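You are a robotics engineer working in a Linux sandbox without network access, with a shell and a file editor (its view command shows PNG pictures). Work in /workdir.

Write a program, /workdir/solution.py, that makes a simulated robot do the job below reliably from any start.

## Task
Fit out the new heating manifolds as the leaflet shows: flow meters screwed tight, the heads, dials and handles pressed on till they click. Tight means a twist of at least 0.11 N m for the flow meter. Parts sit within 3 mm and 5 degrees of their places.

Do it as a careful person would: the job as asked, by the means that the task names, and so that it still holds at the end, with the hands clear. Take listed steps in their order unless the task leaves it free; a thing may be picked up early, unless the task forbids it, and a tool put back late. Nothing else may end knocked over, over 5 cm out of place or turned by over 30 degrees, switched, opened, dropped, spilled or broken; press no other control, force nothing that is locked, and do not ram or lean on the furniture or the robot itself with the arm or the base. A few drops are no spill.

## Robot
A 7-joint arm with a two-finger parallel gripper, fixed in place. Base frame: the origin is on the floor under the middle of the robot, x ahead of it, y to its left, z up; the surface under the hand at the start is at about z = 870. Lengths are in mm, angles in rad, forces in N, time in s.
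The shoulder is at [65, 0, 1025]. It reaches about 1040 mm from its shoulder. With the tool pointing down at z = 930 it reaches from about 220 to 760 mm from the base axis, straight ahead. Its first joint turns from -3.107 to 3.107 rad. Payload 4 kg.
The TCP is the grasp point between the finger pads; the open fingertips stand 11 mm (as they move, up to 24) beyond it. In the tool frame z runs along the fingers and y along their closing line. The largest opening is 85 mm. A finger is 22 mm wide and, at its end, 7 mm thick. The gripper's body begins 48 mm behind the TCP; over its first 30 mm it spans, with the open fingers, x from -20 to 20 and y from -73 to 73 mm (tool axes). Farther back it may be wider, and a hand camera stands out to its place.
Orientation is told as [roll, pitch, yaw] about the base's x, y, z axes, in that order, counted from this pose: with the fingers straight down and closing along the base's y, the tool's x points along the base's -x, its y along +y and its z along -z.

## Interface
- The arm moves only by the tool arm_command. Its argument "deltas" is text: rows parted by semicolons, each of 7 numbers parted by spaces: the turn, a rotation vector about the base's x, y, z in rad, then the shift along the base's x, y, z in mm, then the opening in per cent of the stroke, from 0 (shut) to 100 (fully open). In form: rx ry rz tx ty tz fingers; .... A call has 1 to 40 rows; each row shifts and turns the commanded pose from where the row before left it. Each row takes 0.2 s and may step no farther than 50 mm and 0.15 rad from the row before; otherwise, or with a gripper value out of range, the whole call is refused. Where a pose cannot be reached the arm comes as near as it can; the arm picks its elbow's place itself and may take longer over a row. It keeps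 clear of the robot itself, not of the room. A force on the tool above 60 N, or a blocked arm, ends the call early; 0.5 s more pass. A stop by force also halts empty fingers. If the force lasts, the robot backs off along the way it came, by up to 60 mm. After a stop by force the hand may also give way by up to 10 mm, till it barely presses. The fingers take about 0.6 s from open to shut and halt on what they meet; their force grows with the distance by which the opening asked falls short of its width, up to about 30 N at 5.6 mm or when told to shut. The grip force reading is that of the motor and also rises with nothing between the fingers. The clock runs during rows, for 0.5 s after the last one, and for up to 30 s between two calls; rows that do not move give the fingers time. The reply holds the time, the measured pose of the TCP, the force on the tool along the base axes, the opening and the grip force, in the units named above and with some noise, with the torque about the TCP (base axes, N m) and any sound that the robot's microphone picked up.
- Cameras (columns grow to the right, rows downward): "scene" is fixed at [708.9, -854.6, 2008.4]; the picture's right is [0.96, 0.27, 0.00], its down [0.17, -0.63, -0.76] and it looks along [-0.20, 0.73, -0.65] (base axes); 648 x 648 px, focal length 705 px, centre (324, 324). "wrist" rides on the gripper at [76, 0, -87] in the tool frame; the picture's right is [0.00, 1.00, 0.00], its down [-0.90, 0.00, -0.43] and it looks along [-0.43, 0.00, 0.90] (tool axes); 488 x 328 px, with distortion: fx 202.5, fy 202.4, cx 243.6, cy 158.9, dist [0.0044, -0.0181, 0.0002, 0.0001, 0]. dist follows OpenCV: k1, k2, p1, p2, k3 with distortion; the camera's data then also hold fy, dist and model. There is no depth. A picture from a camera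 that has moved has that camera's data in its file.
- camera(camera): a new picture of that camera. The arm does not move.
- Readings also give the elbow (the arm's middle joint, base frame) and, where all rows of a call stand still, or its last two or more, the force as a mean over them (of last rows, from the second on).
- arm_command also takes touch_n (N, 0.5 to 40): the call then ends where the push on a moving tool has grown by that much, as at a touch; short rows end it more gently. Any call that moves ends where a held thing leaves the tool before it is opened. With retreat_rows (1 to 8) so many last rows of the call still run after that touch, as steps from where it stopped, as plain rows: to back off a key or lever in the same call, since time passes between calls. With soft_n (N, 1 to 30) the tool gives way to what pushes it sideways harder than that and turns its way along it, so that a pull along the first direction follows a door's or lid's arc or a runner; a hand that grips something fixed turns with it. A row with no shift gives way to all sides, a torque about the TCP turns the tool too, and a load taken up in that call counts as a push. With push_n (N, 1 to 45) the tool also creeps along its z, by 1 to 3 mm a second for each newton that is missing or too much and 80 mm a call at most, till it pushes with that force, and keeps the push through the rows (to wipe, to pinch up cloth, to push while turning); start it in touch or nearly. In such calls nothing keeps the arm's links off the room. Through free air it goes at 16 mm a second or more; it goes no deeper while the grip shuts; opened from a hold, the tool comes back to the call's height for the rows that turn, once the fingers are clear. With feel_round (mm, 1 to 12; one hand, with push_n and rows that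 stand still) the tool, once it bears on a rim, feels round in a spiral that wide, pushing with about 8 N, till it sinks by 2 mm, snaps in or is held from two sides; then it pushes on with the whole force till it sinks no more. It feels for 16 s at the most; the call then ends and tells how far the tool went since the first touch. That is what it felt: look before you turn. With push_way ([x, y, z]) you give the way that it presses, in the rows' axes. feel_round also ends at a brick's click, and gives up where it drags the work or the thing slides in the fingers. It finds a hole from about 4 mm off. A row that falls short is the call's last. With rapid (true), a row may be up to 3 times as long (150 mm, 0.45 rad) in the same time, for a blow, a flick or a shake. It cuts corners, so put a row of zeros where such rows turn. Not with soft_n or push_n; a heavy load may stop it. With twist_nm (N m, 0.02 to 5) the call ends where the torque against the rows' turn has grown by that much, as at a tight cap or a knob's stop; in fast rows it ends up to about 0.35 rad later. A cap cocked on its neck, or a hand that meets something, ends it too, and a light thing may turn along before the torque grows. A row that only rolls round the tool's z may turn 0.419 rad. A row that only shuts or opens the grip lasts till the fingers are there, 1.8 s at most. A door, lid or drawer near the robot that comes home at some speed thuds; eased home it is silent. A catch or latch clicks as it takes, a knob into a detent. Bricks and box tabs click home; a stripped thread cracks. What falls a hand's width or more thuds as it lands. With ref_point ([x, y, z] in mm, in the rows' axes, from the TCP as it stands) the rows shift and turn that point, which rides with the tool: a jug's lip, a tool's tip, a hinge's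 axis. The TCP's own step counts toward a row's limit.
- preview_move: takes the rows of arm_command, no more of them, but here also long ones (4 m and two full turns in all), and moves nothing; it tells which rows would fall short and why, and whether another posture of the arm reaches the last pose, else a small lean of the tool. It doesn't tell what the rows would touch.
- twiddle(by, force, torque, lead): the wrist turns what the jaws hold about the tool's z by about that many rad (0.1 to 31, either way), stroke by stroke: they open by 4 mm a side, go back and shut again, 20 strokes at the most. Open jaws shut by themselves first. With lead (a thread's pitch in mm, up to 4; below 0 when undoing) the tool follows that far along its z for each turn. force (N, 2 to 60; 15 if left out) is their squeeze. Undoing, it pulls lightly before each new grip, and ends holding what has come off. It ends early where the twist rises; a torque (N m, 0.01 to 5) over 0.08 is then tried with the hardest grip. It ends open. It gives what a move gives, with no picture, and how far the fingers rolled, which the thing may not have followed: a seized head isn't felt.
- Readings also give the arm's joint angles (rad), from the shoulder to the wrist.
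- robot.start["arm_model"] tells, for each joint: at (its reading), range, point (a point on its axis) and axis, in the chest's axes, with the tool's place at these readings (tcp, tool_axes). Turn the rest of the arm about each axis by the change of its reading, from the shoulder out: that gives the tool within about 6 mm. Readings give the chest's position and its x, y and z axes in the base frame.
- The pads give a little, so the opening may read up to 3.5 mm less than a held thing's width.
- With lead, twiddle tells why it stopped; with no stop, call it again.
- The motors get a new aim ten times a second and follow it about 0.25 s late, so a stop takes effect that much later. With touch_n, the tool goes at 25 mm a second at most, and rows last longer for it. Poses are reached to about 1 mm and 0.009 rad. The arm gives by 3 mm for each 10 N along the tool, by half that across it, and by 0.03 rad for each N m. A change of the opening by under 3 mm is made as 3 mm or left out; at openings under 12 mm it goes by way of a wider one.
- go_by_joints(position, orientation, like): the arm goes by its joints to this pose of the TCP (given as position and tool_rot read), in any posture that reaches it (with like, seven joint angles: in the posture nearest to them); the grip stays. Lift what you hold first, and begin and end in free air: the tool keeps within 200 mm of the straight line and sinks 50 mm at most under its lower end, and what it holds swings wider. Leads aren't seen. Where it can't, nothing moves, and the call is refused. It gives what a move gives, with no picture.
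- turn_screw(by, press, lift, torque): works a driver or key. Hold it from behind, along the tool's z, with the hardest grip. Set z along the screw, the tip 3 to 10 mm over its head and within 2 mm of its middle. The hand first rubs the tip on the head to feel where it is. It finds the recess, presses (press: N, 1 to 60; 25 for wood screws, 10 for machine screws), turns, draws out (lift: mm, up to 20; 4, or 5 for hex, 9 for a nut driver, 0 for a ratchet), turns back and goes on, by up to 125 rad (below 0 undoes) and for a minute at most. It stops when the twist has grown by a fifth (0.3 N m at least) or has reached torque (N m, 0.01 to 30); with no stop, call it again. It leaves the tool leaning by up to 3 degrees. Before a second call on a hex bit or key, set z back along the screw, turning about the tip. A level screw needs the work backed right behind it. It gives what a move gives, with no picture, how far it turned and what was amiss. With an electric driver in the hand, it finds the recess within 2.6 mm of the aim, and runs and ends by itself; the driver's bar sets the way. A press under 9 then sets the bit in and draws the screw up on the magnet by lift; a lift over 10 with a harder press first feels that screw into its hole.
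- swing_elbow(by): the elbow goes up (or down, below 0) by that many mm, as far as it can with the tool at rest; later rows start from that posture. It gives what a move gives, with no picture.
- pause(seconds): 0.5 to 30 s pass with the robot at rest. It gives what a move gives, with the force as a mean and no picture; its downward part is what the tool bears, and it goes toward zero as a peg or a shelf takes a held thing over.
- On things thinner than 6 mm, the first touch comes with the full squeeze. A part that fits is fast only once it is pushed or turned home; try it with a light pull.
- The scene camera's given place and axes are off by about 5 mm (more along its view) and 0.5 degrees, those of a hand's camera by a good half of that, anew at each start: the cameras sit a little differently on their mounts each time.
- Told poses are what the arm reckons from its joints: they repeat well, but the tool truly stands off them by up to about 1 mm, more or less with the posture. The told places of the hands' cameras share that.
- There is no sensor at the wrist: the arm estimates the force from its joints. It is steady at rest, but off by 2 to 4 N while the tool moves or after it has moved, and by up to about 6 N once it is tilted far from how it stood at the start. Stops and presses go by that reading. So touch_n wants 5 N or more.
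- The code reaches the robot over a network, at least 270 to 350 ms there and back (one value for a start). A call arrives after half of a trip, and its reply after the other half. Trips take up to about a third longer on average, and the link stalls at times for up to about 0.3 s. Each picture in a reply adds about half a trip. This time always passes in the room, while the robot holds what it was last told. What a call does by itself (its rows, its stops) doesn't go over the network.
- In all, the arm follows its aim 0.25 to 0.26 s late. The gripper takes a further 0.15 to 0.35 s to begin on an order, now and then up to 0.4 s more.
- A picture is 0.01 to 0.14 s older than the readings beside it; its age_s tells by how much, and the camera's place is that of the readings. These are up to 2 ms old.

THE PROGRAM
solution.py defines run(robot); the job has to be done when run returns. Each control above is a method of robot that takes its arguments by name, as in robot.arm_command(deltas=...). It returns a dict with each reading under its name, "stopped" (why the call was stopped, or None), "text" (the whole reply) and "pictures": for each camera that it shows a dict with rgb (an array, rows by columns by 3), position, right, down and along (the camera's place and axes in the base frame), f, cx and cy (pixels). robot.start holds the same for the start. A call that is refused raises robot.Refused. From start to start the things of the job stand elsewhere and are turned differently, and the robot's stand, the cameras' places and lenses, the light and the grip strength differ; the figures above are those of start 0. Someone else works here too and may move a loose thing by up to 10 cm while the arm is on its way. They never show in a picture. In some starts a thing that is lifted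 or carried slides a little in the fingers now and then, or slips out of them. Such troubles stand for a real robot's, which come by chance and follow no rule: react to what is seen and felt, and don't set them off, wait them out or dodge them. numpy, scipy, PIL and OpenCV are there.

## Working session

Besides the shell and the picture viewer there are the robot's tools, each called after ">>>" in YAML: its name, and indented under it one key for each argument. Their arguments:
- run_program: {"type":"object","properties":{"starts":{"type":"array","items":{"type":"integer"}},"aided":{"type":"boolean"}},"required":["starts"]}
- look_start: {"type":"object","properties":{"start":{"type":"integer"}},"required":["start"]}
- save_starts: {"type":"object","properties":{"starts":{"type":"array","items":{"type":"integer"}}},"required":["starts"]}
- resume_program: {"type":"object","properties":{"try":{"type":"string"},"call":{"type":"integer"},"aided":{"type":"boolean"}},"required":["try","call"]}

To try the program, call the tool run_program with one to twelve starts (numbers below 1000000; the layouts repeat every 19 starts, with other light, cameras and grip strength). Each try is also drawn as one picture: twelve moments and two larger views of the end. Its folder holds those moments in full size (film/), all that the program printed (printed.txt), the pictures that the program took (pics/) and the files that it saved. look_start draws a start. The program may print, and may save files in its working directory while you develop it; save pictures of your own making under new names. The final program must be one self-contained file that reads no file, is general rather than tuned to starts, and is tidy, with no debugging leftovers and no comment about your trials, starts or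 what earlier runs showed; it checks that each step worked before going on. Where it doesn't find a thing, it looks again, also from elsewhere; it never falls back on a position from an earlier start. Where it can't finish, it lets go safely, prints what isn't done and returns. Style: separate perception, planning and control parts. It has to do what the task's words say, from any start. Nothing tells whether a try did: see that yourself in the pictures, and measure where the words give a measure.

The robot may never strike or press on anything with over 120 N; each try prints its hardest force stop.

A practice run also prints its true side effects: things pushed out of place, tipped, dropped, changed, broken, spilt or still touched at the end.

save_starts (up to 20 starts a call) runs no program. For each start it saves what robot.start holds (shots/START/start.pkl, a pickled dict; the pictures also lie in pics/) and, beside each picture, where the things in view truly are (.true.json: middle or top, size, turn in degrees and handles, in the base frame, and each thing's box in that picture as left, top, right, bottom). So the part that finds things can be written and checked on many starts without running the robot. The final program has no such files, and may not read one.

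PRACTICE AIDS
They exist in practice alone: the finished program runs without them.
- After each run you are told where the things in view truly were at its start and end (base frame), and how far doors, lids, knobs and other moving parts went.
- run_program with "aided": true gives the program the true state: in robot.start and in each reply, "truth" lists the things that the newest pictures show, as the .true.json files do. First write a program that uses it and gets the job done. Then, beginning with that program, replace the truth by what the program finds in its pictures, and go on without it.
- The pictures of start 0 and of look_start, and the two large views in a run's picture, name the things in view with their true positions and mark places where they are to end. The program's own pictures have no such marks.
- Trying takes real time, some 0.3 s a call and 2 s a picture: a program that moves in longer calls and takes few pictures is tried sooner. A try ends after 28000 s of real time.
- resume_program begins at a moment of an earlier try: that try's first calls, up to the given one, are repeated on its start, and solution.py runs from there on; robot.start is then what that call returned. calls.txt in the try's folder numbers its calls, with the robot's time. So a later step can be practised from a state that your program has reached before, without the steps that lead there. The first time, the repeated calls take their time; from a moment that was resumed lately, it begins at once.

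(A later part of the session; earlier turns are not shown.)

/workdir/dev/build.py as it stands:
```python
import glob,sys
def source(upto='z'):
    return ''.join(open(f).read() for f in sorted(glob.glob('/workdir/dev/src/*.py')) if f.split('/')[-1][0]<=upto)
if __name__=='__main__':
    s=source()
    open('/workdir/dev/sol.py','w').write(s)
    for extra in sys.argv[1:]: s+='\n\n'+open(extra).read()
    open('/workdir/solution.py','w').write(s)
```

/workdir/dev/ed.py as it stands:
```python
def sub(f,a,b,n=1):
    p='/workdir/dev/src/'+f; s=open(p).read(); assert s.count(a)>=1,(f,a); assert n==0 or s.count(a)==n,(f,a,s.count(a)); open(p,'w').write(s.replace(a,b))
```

>>> run_program:
  starts: [262,263,264,265,266,267,268,269]

```text
start 262: the program ran to its end; ended at 2509 s after 948 calls; force stops 0; side effects: none; picture: runs/056_start262/film.png
truly, at the start (base frame, mm): valve insert middle [383.0, 403.0, 888.0], turned 81.0 degrees; valve insert middle [692.0, 145.0, 888.0], turned 55.0 degrees; valve insert middle [396.0, 451.0, 888.0], turned -138.0 degrees; valve insert middle [390.0, 188.0, 888.0], turned 119.0 degrees; flow meter middle [590.0, 321.0, 883.0], turned -79.0 degrees; valve head middle [485.0, -398.0, 890.0], turned -15.0 degrees; flow meter middle [464.0, 434.0, 883.0], turned -111.0 degrees; valve head middle [678.0, -85.0, 890.0], turned 13.0 degrees; flow meter middle [544.0, 421.0, 883.0], turned -156.0 degrees; valve head middle [455.0, -523.0, 890.0], turned 123.0 degrees; flow meter middle [588.0, 192.0, 883.0], turned 125.0 degrees; valve head middle [596.0, -121.0, 890.0], turned 6.0 degrees; dial thermometer middle [380.0, 302.0, 883.0], turned -98.0 degrees; wing handle middle [663.0, -201.0,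 878.0], turned -18.0 degrees; dial thermometer middle [607.0, 249.0, 886.0], turned 5.0 degrees; wing handle middle [583.0, -476.0, 878.0], turned -70.0 degrees
truly, at the end (base frame, mm): flow meter middle [442.0, -135.0, 967.0], turned -176.0 degrees; valve head middle [526.0, -60.0, 964.0], turned -37.0 degrees; flow meter middle [442.0, -35.0, 967.0], turned 30.0 degrees; valve head middle [526.0, -10.0, 964.0], turned -73.0 degrees; flow meter middle [442.0, -85.0, 967.0], turned 140.0 degrees; valve head middle [526.0, -110.0, 964.0], turned 12.0 degrees; flow meter middle [442.0, 15.0, 967.0], turned -28.0 degrees; valve head middle [526.0, -160.0, 964.0], turned -135.0 degrees; dial thermometer middle [442.0, 73.0, 946.0], turned -56.0 degrees; wing handle middle [442.0, 138.0, 950.0], turned 90.0 degrees; dial thermometer middle [526.0, 73.0, 946.0], turned -109.0 degrees; wing handle middle [526.0, 138.0, 950.0], turned 90.0 degrees; brackets drawer middle [846.0, 54.0, 1063.0], slid to 0.0 (shut 0.0, open 160.0); dowels drawer middle [846.0, 54.0, 1145.0], slid to 0.0 (shut 0.0, open 160.0); coach screws drawer middle [846.0, 54.0, 981.0], slid to 0.0 (shut 0.0, open 160.0); nickel bars drawer middle [846.0, 231.0, 1063.0], slid to 0.0 (shut 0.0, open 160.0)
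truly, parts that move: brackets drawer slides from 0 (shut) to 160 (open) mm: 0 at the start, 0 to 0 on the way, 0 at the end; dowels drawer slides from 0 (shut) to 160 (open) mm: 0 at the start, 0 to 0 on the way, 0 at the end; coach screws drawer slides from 0 (shut) to 160 (open) mm: 0 at the start, 0 to 0 on the way, 0 at the end; nickel bars drawer slides from 0 (shut) to 160 (open) mm: 0 at the start, 0 to 0 on the way, 0 at the end
All parts are fitted.

start 263: the program ran to its end; ended at 2367 s after 890 calls; force stops 0; side effects: none; picture: runs/056_start263/film.png
truly, at the start (base frame, mm): valve insert middle [659.0, 289.0, 888.0], turned -12.0 degrees; valve insert middle [452.0, 248.0, 888.0], turned -116.0 degrees; valve insert middle [334.0, 87.0, 888.0], turned 34.0 degrees; valve insert middle [558.0, 304.0, 888.0], turned 9.0 degrees; flow meter middle [328.0, 343.0, 883.0], turned -82.0 degrees; valve head middle [370.0, -294.0, 890.0], turned 141.0 degrees; flow meter middle [567.0, 121.0, 883.0], turned 178.0 degrees; valve head middle [608.0, -416.0, 890.0], turned -155.0 degrees; flow meter middle [529.0, 32.0, 887.0], turned 25.0 degrees; valve head middle [571.0, -87.0, 890.0], turned -152.0 degrees; flow meter middle [430.0, 141.0, 895.0], turned 97.0 degrees; valve head middle [531.0, -312.0, 890.0], turned 15.0 degrees; dial thermometer middle [340.0, 465.0, 883.0], turned 41.0 degrees; wing handle middle [475.0, -221.0, 878.0], turned -130.0 degrees; dial thermometer middle [322.0, 181.0, 890.0], turned -90.0 degrees; wing handle middle [477.0, -407.0, 878.0], turned 172.0 degrees
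truly, at the end (base frame, mm): flow meter middle [392.0, -85.0, 967.0], turned 20.0 degrees; valve head middle [476.0, -10.0, 964.0], turned 2.0 degrees; flow meter middle [392.0, 15.0, 967.0], turned 98.0 degrees; valve head middle [476.0, -110.0, 963.0], turned 37.0 degrees; flow meter middle [392.0, 65.0, 967.0], turned 164.0 degrees; valve head middle [476.0, -60.0, 964.0], turned 13.0 degrees; flow meter middle [392.0, -35.0, 967.0], turned -115.0 degrees; valve head middle [476.0, 40.0, 964.0], turned -61.0 degrees; dial thermometer middle [392.0, 123.0, 946.0], turned 158.0 degrees; wing handle middle [392.0, 188.0, 950.0], turned -90.0 degrees; dial thermometer middle [476.0, 123.0, 946.0], turned 140.0 degrees; wing handle middle [476.0, 188.0, 950.0], turned -90.0 degrees; nickel bars drawer middle [796.0, 281.0, 1063.0], slid to 0.0 (shut 0.0, open 160.0); brass pulls drawer middle [796.0, 281.0, 1145.0], slid to 0.0 (shut 0.0, open 160.0); brackets drawer middle [796.0, 104.0, 1063.0], slid to 0.0 (shut 0.0, open 160.0); dowels drawer middle [796.0, 104.0, 1145.0], slid to 0.0 (shut 0.0, open 160.0)
truly, parts that move: nickel bars drawer slides from 0 (shut) to 160 (open) mm: 0 at the start, 0 to 0 on the way, 0 at the end; brass pulls drawer slides from 0 (shut) to 160 (open) mm: 0 at the start, 0 to 0 on the way, 0 at the end; brackets drawer slides from 0 (shut) to 160 (open) mm: 0 at the start, 0 to 0 on the way, 0 at the end; dowels drawer slides from 0 (shut) to 160 (open) mm: 0 at the start, 0 to 0 on the way, 0 at the end
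All parts are fitted.

start 264: the program ran to its end; ended at 2489 s after 967 calls; force stops 0; side effects: none; picture: runs/056_start264/film.png
truly, at the start (base frame, mm): valve insert middle [667.0, -49.0, 888.0], turned -31.0 degrees; valve insert middle [384.0, 49.0, 888.0], turned -124.0 degrees; valve insert middle [376.0, 145.0, 888.0], turned -126.0 degrees; valve insert middle [712.0, 55.0, 888.0], turned -145.0 degrees; flow meter middle [478.0, -12.0, 895.0], turned -101.0 degrees; valve head middle [384.0, -356.0, 890.0], turned 115.0 degrees; flow meter middle [601.0, -85.0, 883.0], turned -99.0 degrees; valve head middle [650.0, -264.0, 890.0], turned -147.0 degrees; flow meter middle [595.0, 2.0, 883.0], turned -54.0 degrees; valve head middle [487.0, -565.0, 890.0], turned -12.0 degrees; flow meter middle [548.0, 322.0, 883.0], turned 7.0 degrees; valve head middle [531.0, -371.0, 890.0], turned 72.0 degrees; dial thermometer middle [663.0, 158.0, 886.0], turned -150.0 degrees; wing handle middle [583.0, -525.0, 878.0], turned 58.0 degrees; dial thermometer middle [390.0, 364.0, 886.0], turned -97.0 degrees; wing handle middle [422.0, -494.0, 878.0], turned 174.0 degrees
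truly, at the end (base frame, mm): flow meter middle [442.0, -235.0, 967.0], turned -92.0 degrees; valve head middle [526.0, -110.0, 964.0], turned -130.0 degrees; flow meter middle [442.0, -135.0, 967.0], turned 157.0 degrees; valve head middle [526.0, -210.0, 964.0], turned 85.0 degrees; flow meter middle [442.0, -85.0, 967.0], turned 58.0 degrees; valve head middle [526.0, -260.0, 964.0], turned 151.0 degrees; flow meter middle [442.0, -185.0, 967.0], turned -22.0 degrees; valve head middle [526.0, -160.0, 964.0], turned -68.0 degrees; dial thermometer middle [442.0, -27.0, 946.0], turned 125.0 degrees; wing handle middle [442.0, 38.0, 950.0], turned 90.0 degrees; dial thermometer middle [526.0, -27.0, 946.0], turned -103.0 degrees; wing handle middle [526.0, 38.0, 950.0], turned 90.0 degrees; brackets drawer middle [846.0, -46.0, 1063.0], slid to 0.0 (shut 0.0, open 160.0); dowels drawer middle [846.0, -46.0, 1145.0], slid to 0.0 (shut 0.0, open 160.0); coach screws drawer middle [846.0, -46.0, 981.0], slid to 0.0 (shut 0.0, open 160.0); blocks drawer middle [846.0, -182.0, 1063.0], slid to 0.0 (shut 0.0, open 160.0)
truly, parts that move: washers drawer slides from 0 (shut) to 160 (open) mm: 0 at the start, 0 to 0 on the way, 0 at the end; coach screws drawer slides from 0 (shut) to 160 (open) mm: 0 at the start, 0 to 0 on the way, 0 at the end; brackets drawer slides from 0 (shut) to 160 (open) mm: 0 at the start, 0 to 0 on the way, 0 at the end; blocks drawer slides from 0 (shut) to 160 (open) mm: 0 at the start, 0 to 0 on the way, 0 at the end; mending drawer slides from 0 (shut) to 160 (open) mm: 0 at the start, 0 to 0 on the way, 0 at the end; mirror plates drawer slides from 0 (shut) to 160 (open) mm: 0 at the start, 0 to 0 on the way, 0 at the end; inserts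 drawer slides from 0 (shut) to 160 (open) mm: 0 at the start, 0 to 0 on the way, 0 at the end; top bolts drawer slides from 0 (shut) to 160 (open) mm: 0 at the start, 0 to 0 on the way, 0 at the end
All parts are fitted.

start 265: the program ran to its end; ended at 2260 s after 840 calls; force stops 0; side effects: none; picture: runs/056_start265/film.png
truly, at the start (base frame, mm): valve insert middle [284.0, 83.0, 888.0], turned -154.0 degrees; valve insert middle [428.0, 148.0, 888.0], turned -149.0 degrees; valve insert middle [585.0, -12.0, 888.0], turned -170.0 degrees; valve insert middle [284.0, 141.0, 888.0], turned 101.0 degrees; flow meter middle [520.0, -9.0, 883.0], turned 30.0 degrees; valve head middle [258.0, -53.0, 890.0], turned 174.0 degrees; flow meter middle [504.0, 299.0, 883.0], turned 42.0 degrees; valve head middle [343.0, -510.0, 890.0], turned 168.0 degrees; flow meter middle [483.0, -84.0, 883.0], turned -22.0 degrees; valve head middle [555.0, -246.0, 890.0], turned -92.0 degrees; flow meter middle [500.0, 48.0, 883.0], turned 96.0 degrees; valve head middle [386.0, -611.0, 890.0], turned 7.0 degrees; dial thermometer middle [332.0, 460.0, 886.0], turned 72.0 degrees; wing handle middle [610.0, -381.0, 878.0], turned -113.0 degrees; dial thermometer middle [438.0, 416.0, 887.0], turned 80.0 degrees; wing handle middle [422.0, -359.0, 878.0], turned 121.0 degrees
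truly, at the end (base frame, mm): flow meter middle [342.0, -85.0, 967.0], turned -136.0 degrees; valve head middle [426.0, -60.0, 964.0], turned -150.0 degrees; flow meter middle [342.0, -185.0, 967.0], turned 93.0 degrees; valve head middle [426.0, -160.0, 964.0], turned 32.0 degrees; flow meter middle [342.0, -135.0, 967.0], turned -47.0 degrees; valve head middle [426.0, -110.0, 964.0], turned -33.0 degrees; flow meter middle [342.0, -35.0, 967.0], turned 177.0 degrees; valve head middle [426.0, -211.0, 964.0], turned 146.0 degrees; dial thermometer middle [342.0, 23.0, 946.0], turned -163.0 degrees; wing handle middle [342.0, 88.0, 950.0], turned -90.0 degrees; dial thermometer middle [426.0, 23.0, 946.0], turned 93.0 degrees; wing handle middle [426.0, 88.0, 950.0], turned -90.0 degrees; brackets drawer middle [746.0, 4.0, 1063.0], slid to 0.0 (shut 0.0, open 160.0); dowels drawer middle [746.0, 4.0, 1145.0], slid to 0.0 (shut 0.0, open 160.0); nickel bars drawer middle [746.0, 181.0, 1063.0], slid to 0.0 (shut 0.0, open 160.0); brass pulls drawer middle [746.0, 181.0, 1145.0], slid to 0.0 (shut 0.0, open 160.0)
truly, parts that move: brackets drawer slides from 0 (shut) to 160 (open) mm: 0 at the start, 0 to 0 on the way, 0 at the end; dowels drawer slides from 0 (shut) to 160 (open) mm: 0 at the start, 0 to 0 on the way, 0 at the end; nickel bars drawer slides from 0 (shut) to 160 (open) mm: 0 at the start, 0 to 0 on the way, 0 at the end; brass pulls drawer slides from 0 (shut) to 160 (open) mm: 0 at the start, 0 to 0 on the way, 0 at the end
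All parts are fitted.

start 266: the program ran to its end; ended at 2481 s after 923 calls; force stops 0; side effects: none; picture: runs/056_start266/film.png
truly, at the start (base frame, mm): valve insert middle [292.0, 478.0, 888.0], turned 49.0 degrees; valve insert middle [146.0, 354.0, 888.0], turned -173.0 degrees; valve insert middle [-51.0, 535.0, 888.0], turned -155.0 degrees; valve insert middle [-30.0, 510.0, 881.0], turned 36.0 degrees; flow meter middle [239.0, 302.0, 895.0], turned 149.0 degrees; valve head middle [629.0, -11.0, 890.0], turned 9.0 degrees; flow meter middle [190.0, 396.0, 883.0], turned 149.0 degrees; valve head middle [600.0, 171.0, 890.0], turned 51.0 degrees; flow meter middle [226.0, 505.0, 883.0], turned 142.0 degrees; valve head middle [680.0, 77.0, 890.0], turned 173.0 degrees; flow meter middle [332.0, 425.0, 883.0], turned 18.0 degrees; valve head middle [511.0, 326.0, 890.0], turned -133.0 degrees; dial thermometer middle [11.0, 589.0, 886.0], turned -47.0 degrees; wing handle middle [703.0, -171.0, 878.0], turned 109.0 degrees; dial thermometer middle [103.0, 582.0, 886.0], turned -70.0 degrees; wing handle middle [786.0, 69.0, 878.0], turned -126.0 degrees
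truly, at the end (base frame, mm): flow meter middle [337.0, 146.0, 967.0], turned -72.0 degrees; valve head middle [450.0, 153.0, 964.0], turned -174.0 degrees; flow meter middle [302.0, 182.0, 967.0], turned 118.0 degrees; valve head middle [344.0, 259.0, 964.0], turned 25.0 degrees; flow meter middle [267.0, 217.0, 967.0], turned -86.0 degrees; valve head middle [414.0, 188.0, 964.0], turned -174.0 degrees; flow meter middle [373.0, 111.0, 967.0], turned 131.0 degrees; valve head middle [379.0, 223.0, 964.0], turned -116.0 degrees; dial thermometer middle [226.0, 258.0, 946.0], turned -137.0 degrees; wing handle middle [180.0, 304.0, 950.0], turned 135.0 degrees; dial thermometer middle [285.0, 318.0, 946.0], turned -44.0 degrees; wing handle middle [239.0, 363.0, 950.0], turned -45.0 degrees; nickel bars drawer middle [399.0, 655.0, 1063.0], slid to 0.0 (shut 0.0, open 160.0); brass pulls drawer middle [399.0, 655.0, 1145.0], slid to 0.0 (shut 0.0, open 160.0); brackets drawer middle [524.0, 530.0, 1063.0], slid to 0.0 (shut 0.0, open 160.0); dowels drawer middle [524.0, 530.0, 1145.0], slid to 0.0 (shut 0.0, open 160.0)
truly, parts that move: nickel bars drawer slides from 0 (shut) to 160 (open) mm: 0 at the start, 0 to 0 on the way, 0 at the end; brass pulls drawer slides from 0 (shut) to 160 (open) mm: 0 at the start, 0 to 0 on the way, 0 at the end; brackets drawer slides from 0 (shut) to 160 (open) mm: 0 at the start, 0 to 0 on the way, 0 at the end; dowels drawer slides from 0 (shut) to 160 (open) mm: 0 at the start, 0 to 0 on the way, 0 at the end
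All parts are fitted.

start 267: the program ran to its end; ended at 2187 s after 798 calls; force stops 0; side effects: none; picture: runs/056_start267/film.png
truly, at the start (base frame, mm): valve insert middle [430.0, 189.0, 888.0], turned 83.0 degrees; valve insert middle [653.0, -65.0, 888.0], turned -166.0 degrees; valve insert middle [425.0, -41.0, 888.0], turned 156.0 degrees; valve insert middle [508.0, 364.0, 888.0], turned -81.0 degrees; flow meter middle [689.0, 103.0, 883.0], turned 162.0 degrees; valve head middle [598.0, -433.0, 890.0], turned -116.0 degrees; flow meter middle [643.0, 231.0, 883.0], turned -140.0 degrees; valve head middle [474.0, -605.0, 890.0], turned -48.0 degrees; flow meter middle [620.0, 95.0, 883.0], turned 82.0 degrees; valve head middle [464.0, -364.0, 890.0], turned 149.0 degrees; flow meter middle [652.0, 185.0, 883.0], turned 159.0 degrees; valve head middle [510.0, -506.0, 890.0], turned -88.0 degrees; dial thermometer middle [574.0, 306.0, 894.0], turned -128.0 degrees; wing handle middle [709.0, -486.0, 878.0], turned 141.0 degrees; dial thermometer middle [533.0, 60.0, 898.0], turned 160.0 degrees; wing handle middle [602.0, -673.0, 878.0], turned 124.0 degrees
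truly, at the end (base frame, mm): flow meter middle [492.0, -135.0, 967.0], turned 160.0 degrees; valve head middle [576.0, -210.0, 964.0], turned 114.0 degrees; flow meter middle [492.0, -185.0, 967.0], turned 71.0 degrees; valve head middle [576.0, -160.0, 964.0], turned -177.0 degrees; flow meter middle [492.0, -85.0, 967.0], turned 68.0 degrees; valve head middle [576.0, -110.0, 964.0], turned 4.0 degrees; flow meter middle [492.0, -235.0, 967.0], turned 19.0 degrees; valve head middle [576.0, -260.0, 964.0], turned 4.0 degrees; dial thermometer middle [492.0, -27.0, 946.0], turned 56.0 degrees; wing handle middle [492.0, 38.0, 950.0], turned 90.0 degrees; dial thermometer middle [576.0, -27.0, 946.0], turned 101.0 degrees; wing handle middle [576.0, 38.0, 950.0], turned -90.0 degrees; brackets drawer middle [896.0, -46.0, 1063.0], slid to 0.0 (shut 0.0, open 160.0); dowels drawer middle [896.0, -46.0, 1145.0], slid to 0.0 (shut 0.0, open 160.0); coach screws drawer middle [896.0, -46.0, 981.0], slid to 0.0 (shut 0.0, open 160.0); nickel bars drawer middle [896.0, 131.0, 1063.0], slid to 0.0 (shut 0.0, open 160.0)
truly, parts that move: brackets drawer slides from 0 (shut) to 160 (open) mm: 0 at the start, 0 to 0 on the way, 0 at the end; dowels drawer slides from 0 (shut) to 160 (open) mm: 0 at the start, 0 to 0 on the way, 0 at the end; coach screws drawer slides from 0 (shut) to 160 (open) mm: 0 at the start, 0 to 0 on the way, 0 at the end; nickel bars drawer slides from 0 (shut) to 160 (open) mm: 0 at the start, 0 to 0 on the way, 0 at the end
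All parts are fitted.

start 268: the program ran to its end; ended at 2265 s after 818 calls; force stops 0; side effects: none; picture: runs/056_start268/film.png
truly, at the start (base frame, mm): valve insert middle [553.0, 338.0, 888.0], turned -16.0 degrees; valve insert middle [359.0, 452.0, 888.0], turned 124.0 degrees; valve insert middle [278.0, 203.0, 888.0], turned -101.0 degrees; valve insert middle [611.0, 293.0, 888.0], turned 103.0 degrees; flow meter middle [392.0, 73.0, 915.0], turned -1.0 degrees; valve head middle [482.0, -338.0, 890.0], turned 113.0 degrees; flow meter middle [524.0, 226.0, 883.0], turned 16.0 degrees; valve head middle [387.0, -437.0, 890.0], turned -99.0 degrees; flow meter middle [546.0, 30.0, 883.0], turned -74.0 degrees; valve head middle [313.0, -479.0, 890.0], turned -158.0 degrees; flow meter middle [271.0, 353.0, 883.0], turned 101.0 degrees; valve head middle [351.0, -266.0, 890.0], turned -161.0 degrees; dial thermometer middle [423.0, 460.0, 886.0], turned -2.0 degrees; wing handle middle [609.0, -545.0, 878.0], turned -14.0 degrees; dial thermometer middle [299.0, 473.0, 886.0], turned 150.0 degrees; wing handle middle [408.0, -588.0, 878.0], turned 157.0 degrees
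truly, at the end (base frame, mm): flow meter middle [342.0, 15.0, 967.0], turned -68.0 degrees; valve head middle [426.0, -160.0, 963.0], turned -62.0 degrees; flow meter middle [342.0, -85.0, 967.0], turned 131.0 degrees; valve head middle [426.0, -60.0, 964.0], turned 131.0 degrees; flow meter middle [342.0, -35.0, 967.0], turned -85.0 degrees; valve head middle [426.0, -110.0, 964.0], turned 18.0 degrees; flow meter middle [342.0, -135.0, 967.0], turned -104.0 degrees; valve head middle [426.0, -10.0, 963.0], turned 167.0 degrees; dial thermometer middle [342.0, 73.0, 946.0], turned -37.0 degrees; wing handle middle [342.0, 138.0, 950.0], turned -90.0 degrees; dial thermometer middle [426.0, 73.0, 946.0], turned 105.0 degrees; wing handle middle [426.0, 138.0, 950.0], turned 90.0 degrees; nickel bars drawer middle [746.0, 231.0, 1063.0], slid to 0.0 (shut 0.0, open 160.0); brass pulls drawer middle [746.0, 231.0, 1145.0], slid to 0.0 (shut 0.0, open 160.0); brackets drawer middle [746.0, 54.0, 1063.0], slid to 0.0 (shut 0.0, open 160.0); dowels drawer middle [746.0, 54.0, 1145.0], slid to 0.0 (shut 0.0, open 160.0)
truly, parts that move: nickel bars drawer slides from 0 (shut) to 160 (open) mm: 0 at the start, 0 to 0 on the way, 0 at the end; brass pulls drawer slides from 0 (shut) to 160 (open) mm: 0 at the start, 0 to 0 on the way, 0 at the end; brackets drawer slides from 0 (shut) to 160 (open) mm: 0 at the start, 0 to 0 on the way, 0 at the end; dowels drawer slides from 0 (shut) to 160 (open) mm: 0 at the start, 0 to 0 on the way, 0 at the end
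All parts are fitted.

start 269: the program ran to its end; ended at 2329 s after 866 calls; force stops 0; side effects: none; picture: runs/056_start269/film.png
truly, at the start (base frame, mm): valve insert middle [441.0, 460.0, 888.0], turned 117.0 degrees; valve insert middle [630.0, 127.0, 888.0], turned -172.0 degrees; valve insert middle [614.0, 323.0, 888.0], turned -84.0 degrees; valve insert middle [376.0, 468.0, 888.0], turned 128.0 degrees; flow meter middle [529.0, 21.0, 883.0], turned -96.0 degrees; valve head middle [417.0, -406.0, 890.0], turned -81.0 degrees; flow meter middle [569.0, 392.0, 883.0], turned -55.0 degrees; valve head middle [552.0, -248.0, 890.0], turned -112.0 degrees; flow meter middle [536.0, -72.0, 883.0], turned -6.0 degrees; valve head middle [429.0, -536.0, 890.0], turned 92.0 degrees; flow meter middle [598.0, -11.0, 883.0], turned -66.0 degrees; valve head middle [519.0, -377.0, 890.0], turned 32.0 degrees; dial thermometer middle [365.0, 204.0, 883.0], turned 74.0 degrees; wing handle middle [361.0, -512.0, 878.0], turned 170.0 degrees; dial thermometer middle [593.0, 195.0, 886.0], turned -49.0 degrees; wing handle middle [451.0, -296.0, 878.0], turned 52.0 degrees
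truly, at the end (base frame, mm): flow meter middle [392.0, -85.0, 967.0], turned -112.0 degrees; valve head middle [476.0, -110.0, 964.0], turned -62.0 degrees; flow meter middle [392.0, -135.0, 967.0], turned -12.0 degrees; valve head middle [476.0, -10.0, 964.0], turned 106.0 degrees; flow meter middle [392.0, 15.0, 967.0], turned -41.0 degrees; valve head middle [476.0, -160.0, 964.0], turned -124.0 degrees; flow meter middle [392.0, -35.0, 967.0], turned -115.0 degrees; valve head middle [476.0, -60.0, 964.0], turned -161.0 degrees; dial thermometer middle [392.0, 73.0, 946.0], turned -125.0 degrees; wing handle middle [392.0, 138.0, 950.0], turned 90.0 degrees; dial thermometer middle [476.0, 73.0, 946.0], turned -146.0 degrees; wing handle middle [476.0, 138.0, 950.0], turned -90.0 degrees; nickel bars drawer middle [796.0, 231.0, 1063.0], slid to 0.0 (shut 0.0, open 160.0); brass pulls drawer middle [796.0, 231.0, 1145.0], slid to 0.0 (shut 0.0, open 160.0); brackets drawer middle [796.0, 54.0, 1063.0], slid to 0.0 (shut 0.0, open 160.0); dowels drawer middle [796.0, 54.0, 1145.0], slid to 0.0 (shut 0.0, open 160.0)
truly, parts that move: nickel bars drawer slides from 0 (shut) to 160 (open) mm: 0 at the start, 0 to 0 on the way, 0 at the end; brass pulls drawer slides from 0 (shut) to 160 (open) mm: 0 at the start, 0 to 0 on the way, 0 at the end; brackets drawer slides from 0 (shut) to 160 (open) mm: 0 at the start, 0 to 0 on the way, 0 at the end; dowels drawer slides from 0 (shut) to 160 (open) mm: 0 at the start, 0 to 0 on the way, 0 at the end
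All parts are fitted.
```

```bash
cd /workdir; for d in runs/056_start*; do echo $d slips $(grep -c "slipped out" $d/trace.txt); grep -h "TROUBLE\|LOST\|SEARCH\|NONE\|SHOVE\|SHORT\|TRAWL\|CRASH\|THUMB\|False" $d/trace.txt | grep -v "slipped out\|not where it was" | cut -c1-130 | head -8; done; cd dev; grep -n "class Job" -A175 src/k_skills.py | cut -d- -f2- | cut -c1-125
```

```text
runs/056_start262 slips 4
runs/056_start263 slips 0
232 539s   seat 2 False 
runs/056_start264 slips 0
733 1978s SEARCH blue dial blue dial[-94,392,6] t180 m0.92
runs/056_start265 slips 0
runs/056_start266 slips 0
runs/056_start267 slips 1
runs/056_start268 slips 0
84 208s SEARCH blue dial blue dial[-85,401,23] t0 m0.62
699 2002s   THUMB
runs/056_start269 slips 3
410:class Job:
    """Takes the steps of the leaflet in their order, and deals with what goes wrong."""

    TRIES = 18      # picks for one seat
    AWKWARD = 20    # the cost of a pick from which on a part had better be pushed into the open

    def __init__(self, robot):
        self.arm, self.site = Arm(robot), Site()
        kinematics = Kinematics(robot.start)
        router = Router(kinematics, self.site)
        self.planner = Planner(kinematics, self.site, router)
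        self.pilot = Pilot(self.arm, router)
        self.lookout = Lookout(self.pilot, self.site)
        self.hand = Hand(self.pilot, self.planner, self.site)
        self.suspects = []      # seats on which a fallen part may lie askew

    def advance(self, part, seat):
        """Takes a part one step nearer to its seat or, with none, to a handier place."""
        views = self.lookout.inspect(part)
        if part not in self.site.parts:
            raise Trouble(f'the {part.kind.name} is not where it was')
        pick = self.planner.pick(part, seat)
        if pick is None or (pick.cost > self.AWKWARD and part.setbacks < 3):
            if not part.setbacks:
                raise Trouble(f'the {part.kind.name} is hard to get at; others go first')
            shove = self.planner.shove(part, pick.cost - 2 if pick else np.inf)
            if shove:
                part.setbacks += 1
                self.hand.shove(part, shove)
                return
        if pick is None:
            raise Trouble(f'no grip on the {part.kind.name}')
        self.hand.take(part, pick, views)
        if seat and pick.grip.fitting:
            seat.visited = True
        landing = self.hand.carry(pick.landing, seat)
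        if landing.manner == 'fit':
            self.hand.fit(landing)
            self.site.fill(seat, part)
            self.lookout.check_seats([seat], [self.arm.look()])
        else:
            self.hand.set_down(landing)

    def trawl(self, part, seat):
        """Takes whatever lies on a seat away to the bench, by feel."""
        if clearance([solid for other in self.site.loose if not other.doubtful for solid in other.solids],
                     seat.top + 5 * Z) < 3:
            return
        self.site.parts = [other for other in self.site.parts
                           if not other.doubtful or other.fitted or norm(other.middle - seat.top) > 50]
        pick = self.planner.blind_pick(part)
        if pick:
            self.pilot.approach(pick.posture, pick.path, pick.opening)
            if self.hand.grasp(part, pick):
                self.suspects.clear()
                self.hand.set_down(self.hand.carry(pick.landing, None))

    def attempt(self, step, part, seat=None):
        try:
            step(part, seat)
        except Trouble as trouble:
            part.setbacks += 1
            if isinstance(trouble, Miss):
                self.suspects.append(seat)
            self.recover(part)

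    def recover(self, part):
        """Frees the hand after a step went wrong, and finds out where the part has got to."""
        if self.arm.holding:
            with suppress(Trouble):
                self.hand.put_aside()
        fallen = self.hand.part is not None
        spot = self.arm.tool[:3, 3] if fallen else part.middle
        self.hand.hold(None, None)
        with suppress(Trouble):
            self.pilot.rise()
            if fallen or part.kind in self.site.missing():
                self.arm.set_opening(STROKE)
                self.arm.send('pause', seconds=2)
                self.lookout.look_round(spot, part.kind)
        if fallen and part.kind in self.site.missing():
            self.suspects += self.site.seats_round(spot, 75)

    def clear_seats(self, kind):
        while self.suspects:
            seat = self.suspects.pop(0)
            if seat.vacant:
                self.attempt(self.trawl, Part(kind, pose(seat.top)), seat)

    def hemmed_in(self, part):
        """Whether a part will be hard to get at once the manifolds are partly fitted."""
        return part.kind is not INSERT and self.site.from_plate(part) < (50 if part.tilt > 0.3 else 10)

    def make_room(self):
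        for _ in range(self.TRIES):
            parts = [part for part in self.site.loose if self.hemmed_in(part) and part.setbacks < 6]
            if parts:
                self.attempt(self.advance, min(parts, key=lambda part: part.setbacks))

    @staticmethod
    def bother(part):
        return part.setbacks / 2 + 2 * (part.tilt > 0.3) + 3 * part.doubtful - part.merit

    def fill(self, seat):
        searches = 0
        for _ in range(self.TRIES):
            self.clear_seats(seat.kind)
            parts = [part for part in self.site.loose if part.kind is seat.kind
                     and (not part.doubtful or part.setbacks <= 2 * searches or searches == 3)]
            if not seat.vacant or (not parts and searches == 3):
                return
            if parts:
                self.attempt(self.advance, min(parts, key=self.bother), seat)
            else:
                searches += 1
                self.lookout.search(seat.kind)
                if searches == 2 and seat.kind in self.site.missing():
                    self.suspects += self.site.seats_round(seat.top, np.inf)

    def work(self):
        self.lookout.set_up()
        self.make_room()
        for _ in range(2):
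            for seat in self.site.seats:
                self.fill(seat)
            self.lookout.check_all_seats()
            if not self.undone():
                return

    def undone(self):
        seats = self.site.seats or seats_on(np.eye(4))
        return [seat.kind.name for seat in seats if seat.part is None]

    def stand_back(self):
        """Leaves the hand empty, open and well clear of the work."""
        if self.arm.holding:
            with suppress(Trouble):
                self.hand.put_aside()
        self.hand.hold(None, None)
        if self.site.bench is not None:
            with suppress(Trouble):
                self.pilot.rise()
                self.arm.shift(Z * 40, touch_n=15)
                self.arm.set_opening(STROKE)


def run(robot):
    job = Job(robot)
    try:
        job.work()
    except Trouble as trouble:
        print(f'Stopped: {trouble}.')
    finally:
        job.stand_back()
        undone = job.undone()
        print('Not fitted: ' + ', '.join(undone) + '.' if undone else 'All parts are fitted.')
```

```bash
cd /workdir; grep -n "setup\|dial" runs/056_start264/trace.txt | cut -c1-170 | head -14; echo; grep -n "setup\|dial" runs/056_start268/trace.txt | cut -c1-170 | head; echo; grep -B4 -A6 "seat 2 False" runs/056_start263/trace.txt | cut -c1-140; grep -l "SEARCH" runs/0[2-5]*/trace.txt | wc -l; grep -h "SEARCH" runs/02[78]*/trace.txt runs/03[0349]*/trace.txt runs/05[456]*/trace.txt | cut -c1-100
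```

```text
1:53 118s setup 16s [-130.5 -100. ] clutter [[-98, 572]] 685 missing [] 16 
125:733 1978s SEARCH blue dial blue dial[-94,392,6] t180 m0.92
126:740 1999s plan blue dial[-94,392,6] t180 m0.97  c13.9 w40/56 sl135 lean45 -> flat90 [159, -44] 1.0s
130:765 2056s plan blue dial[160,-20,18] t90 m0.94  c6.7 w40/56 sl45 lean45 -> hole0 [63, 168] 0.7s
134:786 2101s plan blue dial[63,169,33] t0 m0.95  c0.4 w40/56 sl0 lean0 -> fit0 [42, 0] 0.2s
141:812 2164s plan red dial[179,186,22] t0 m0.98  c0.2 w40/56 sl0 lean0 -> fit0 [-42, 0] 0.5s

1:84 208s SEARCH blue dial blue dial[-85,401,23] t0 m0.62
2:84 208s setup 31s [-130.5 -100. ] clutter [[-95, 568]] 600 missing ['blue dial'] 16 
111:614 1832s plan blue dial[-85,401,23] t0 m0.97  c0.2 w40/56 sl0 lean0 -> fit0 [42, 0] 0.6s
117:637 1876s plan red dial[39,388,23] t0 m0.93  c0.2 w40/56 sl0 lean0 -> fit0 [-42, 0] 0.6s

213 491s plan insert[226,166,19] t0 m0.94  c4.6 w22/38 sl30 lean30 -> fit0 [42, -183] 0.3s
221 508s   caught  w22.5
228 532s   lowered 14.9 
229 536s   FELT : it sank and bears again, or is h 
232 539s   seat 2 False 
238 550s plan insert[42,-184,80] t0 m0.76  c2.6 w22/38 sl0 lean0 -> fit0 [42, -183] 0.8s
248 577s   caught  w22.5
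255 596s   lowered 14.3 
256 615s   FELT  
259 619s   seat 2 True 
262 624s plan insert[-100,-36,19] t0 m0.89  c1.3 w22/38 sl0 lean0 -> fit0 [42, -233] 0.3s
31
918 2477s SEARCH red dial 
955 2554s SEARCH red dial red dial[98,187,17] t84 m0.41
1011 2670s SEARCH red dial red dial[93,184,19] t90 m0.38
1180 3033s SEARCH red dial red dial[107,188,19] t46 m0.74
83 197s SEARCH blue dial blue dial[-84,401,23] t0 m0.55
618 1644s SEARCH flow meter meter[-112,272,14] t98 m0.76
433 982s SEARCH valve head head[-3,-583,19] t90 m0.81
733 1978s SEARCH blue dial blue dial[-94,392,6] t180 m0.92
84 208s SEARCH blue dial blue dial[-85,401,23] t0 m0.62
```

```bash
cd /workdir/dev; export OMP_NUM_THREADS=1; python - <<'E'
from ed import sub
sub('k_skills.py','''        except Trouble as trouble:
            part.setbacks += 1
''','''        except Trouble as trouble:
            print(f'Setback: {trouble}.')
            part.setbacks += 1
''')
E
python build.py; cp -r src src_w16b; cd ..; python -m py_compile solution.py; awk 'length>112' solution.py | wc -l; python -m pyflakes solution.py 2>&1 | head -3; grep -n "pickle\|truth\|open(\|Rec\b\|Cast" solution.py; diff <(cat dev/src_w15b/*.py) <(cat dev/src/*.py)
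```

```text
0
python3.13: No module named pyflakes
681a682,694
> WOOD_TINT = np.array([0.2, 0.27])       # log ratios of red to green and of green to blue
> 
> 
> def colour_gains(rgb):
>     """Gains that undo a strong colour cast in a wide picture, whose warmest common tint is the wood's."""
>     logs = np.log(cv2.GaussianBlur(np.float32(rgb), (0, 0), 1.5) + 4).reshape(-1, 3)
>     tints, edges = -np.diff(logs[(logs.min(1) > 3.5) & (logs.max(1) < 5.5)]), np.arange(-1, 1.5, 0.02)
>     counts = ndimage.gaussian_filter(np.histogram2d(*tints.T, [edges, edges])[0], 2)
>     common = np.argwhere((counts == ndimage.maximum_filter(counts, 3)) & (counts >= 0.2 * counts.max()))
>     cast = edges[common[common.sum(1).argmax()]] + 0.01 - WOOD_TINT
>     return np.exp(np.float32([-cast[0], 0, cast[1]]) * (norm(cast) > 0.15))
> 
> 
685c698
<     def __init__(self, picture, tool=None, opening=None, correction=np.eye(4)):
---
>     def __init__(self, picture, tool=None, opening=None, correction=np.eye(4), gains=None):
686a700
>         self.gains = colour_gains(self.rgb) if gains is None else gains
756c770
<         return cv2.GaussianBlur(self.rgb.astype(np.float32), (0, 0), 0.6)
---
>         return cv2.GaussianBlur(np.minimum(np.float32(self.rgb * self.gains), 255), (0, 0), 0.6)
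2405c2419
<         self.correction = np.eye(4)
---
>         self.correction, self.gains = np.eye(4), None       # of the hand's camera
2487c2501
<         return View(picture, self.tool, self.opening, self.correction)
---
>         return View(picture, self.tool, self.opening, self.correction, self.gains)
2524a2539
>         """Turns the joints evenly to a posture. If the arm meets something, it takes its last stride back."""
2526,2528c2541,2543
<         count = int(np.abs(goal - start).max() / stride) + 1
<         for joints in np.linspace(start, goal, count + 1)[1:]:
<             self.arm.swing(self.kinematics.forward(joints)[0], joints)
---
>         postures = np.linspace(start, goal, int(np.abs(goal - start).max() / stride) + 2)
>         for before, after in zip(postures, postures[1:]):
>             self.arm.swing(self.kinematics.forward(after)[0], after)
2530c2545,2548
<                 raise Trouble(f'the arm was stopped: {self.arm.stopped}')
---
>                 reason = self.arm.stopped
>                 with suppress(Refusal):
>                     self.arm.swing(self.kinematics.forward(before)[0], before)
>                 raise Trouble(f'the arm was stopped: {reason}')
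2583a2602,2613
>     def glances(self):
>         """Sets of pictures that need no knowledge of the bench: from afar, and all round the raised hand."""
>         for height in (360, 300):
>             yield [self.arm.look_from_afar()]
>             self.arm.shift(Z * (BENCH_LEVEL + height - self.arm.tool[2, 3]), touch_n=15)
>             views = []
>             for roll in np.copysign(2.4, self.arm.joints[6]) * np.linspace(1, -1, 4):
>                 with suppress(Refusal):
>                     self.pilot.swing(np.r_[self.arm.joints[:6], roll], 1.1)
>                 views.append(self.arm.look())
>             yield views
> 
2585c2615,2618
<         """Finds the manifolds from afar and makes sure of them from above. Returns that picture."""
---
>         """Finds the manifolds and makes sure of them from above. Returns that picture.
> 
>         Where the drawers are follows from the manifolds, so the arm only goes to a clear match.
>         """
2587,2589c2620,2622
<         for _ in range(2):
<             for _, guess in spot_manifold([self.arm.look_from_afar()]):
<                 if guess[:3, 0] @ (guess[:3, 3] - shoulder) > 0:
---
>         for glance in self.glances():
>             for score, guess in spot_manifold(glance):
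>                 if score > 10.5 and guess[:3, 0] @ (guess[:3, 3] - shoulder) > 0:
2592a2626
>                         self.arm.gains = views[0].gains
3011a3046
>             print(f'Setback: {trouble}.')
```

```bash
cd /workdir && wc solution.py && python -m py_compile solution.py && echo ok && cd dev && diff -r src src_w16b && echo same && cp ../solution.py /tmp/sol_before.py && python build.py && cmp ../solution.py /tmp/sol_before.py && echo identical
```

```text
  3141  18198 151379 solution.py
ok
same
identical
```

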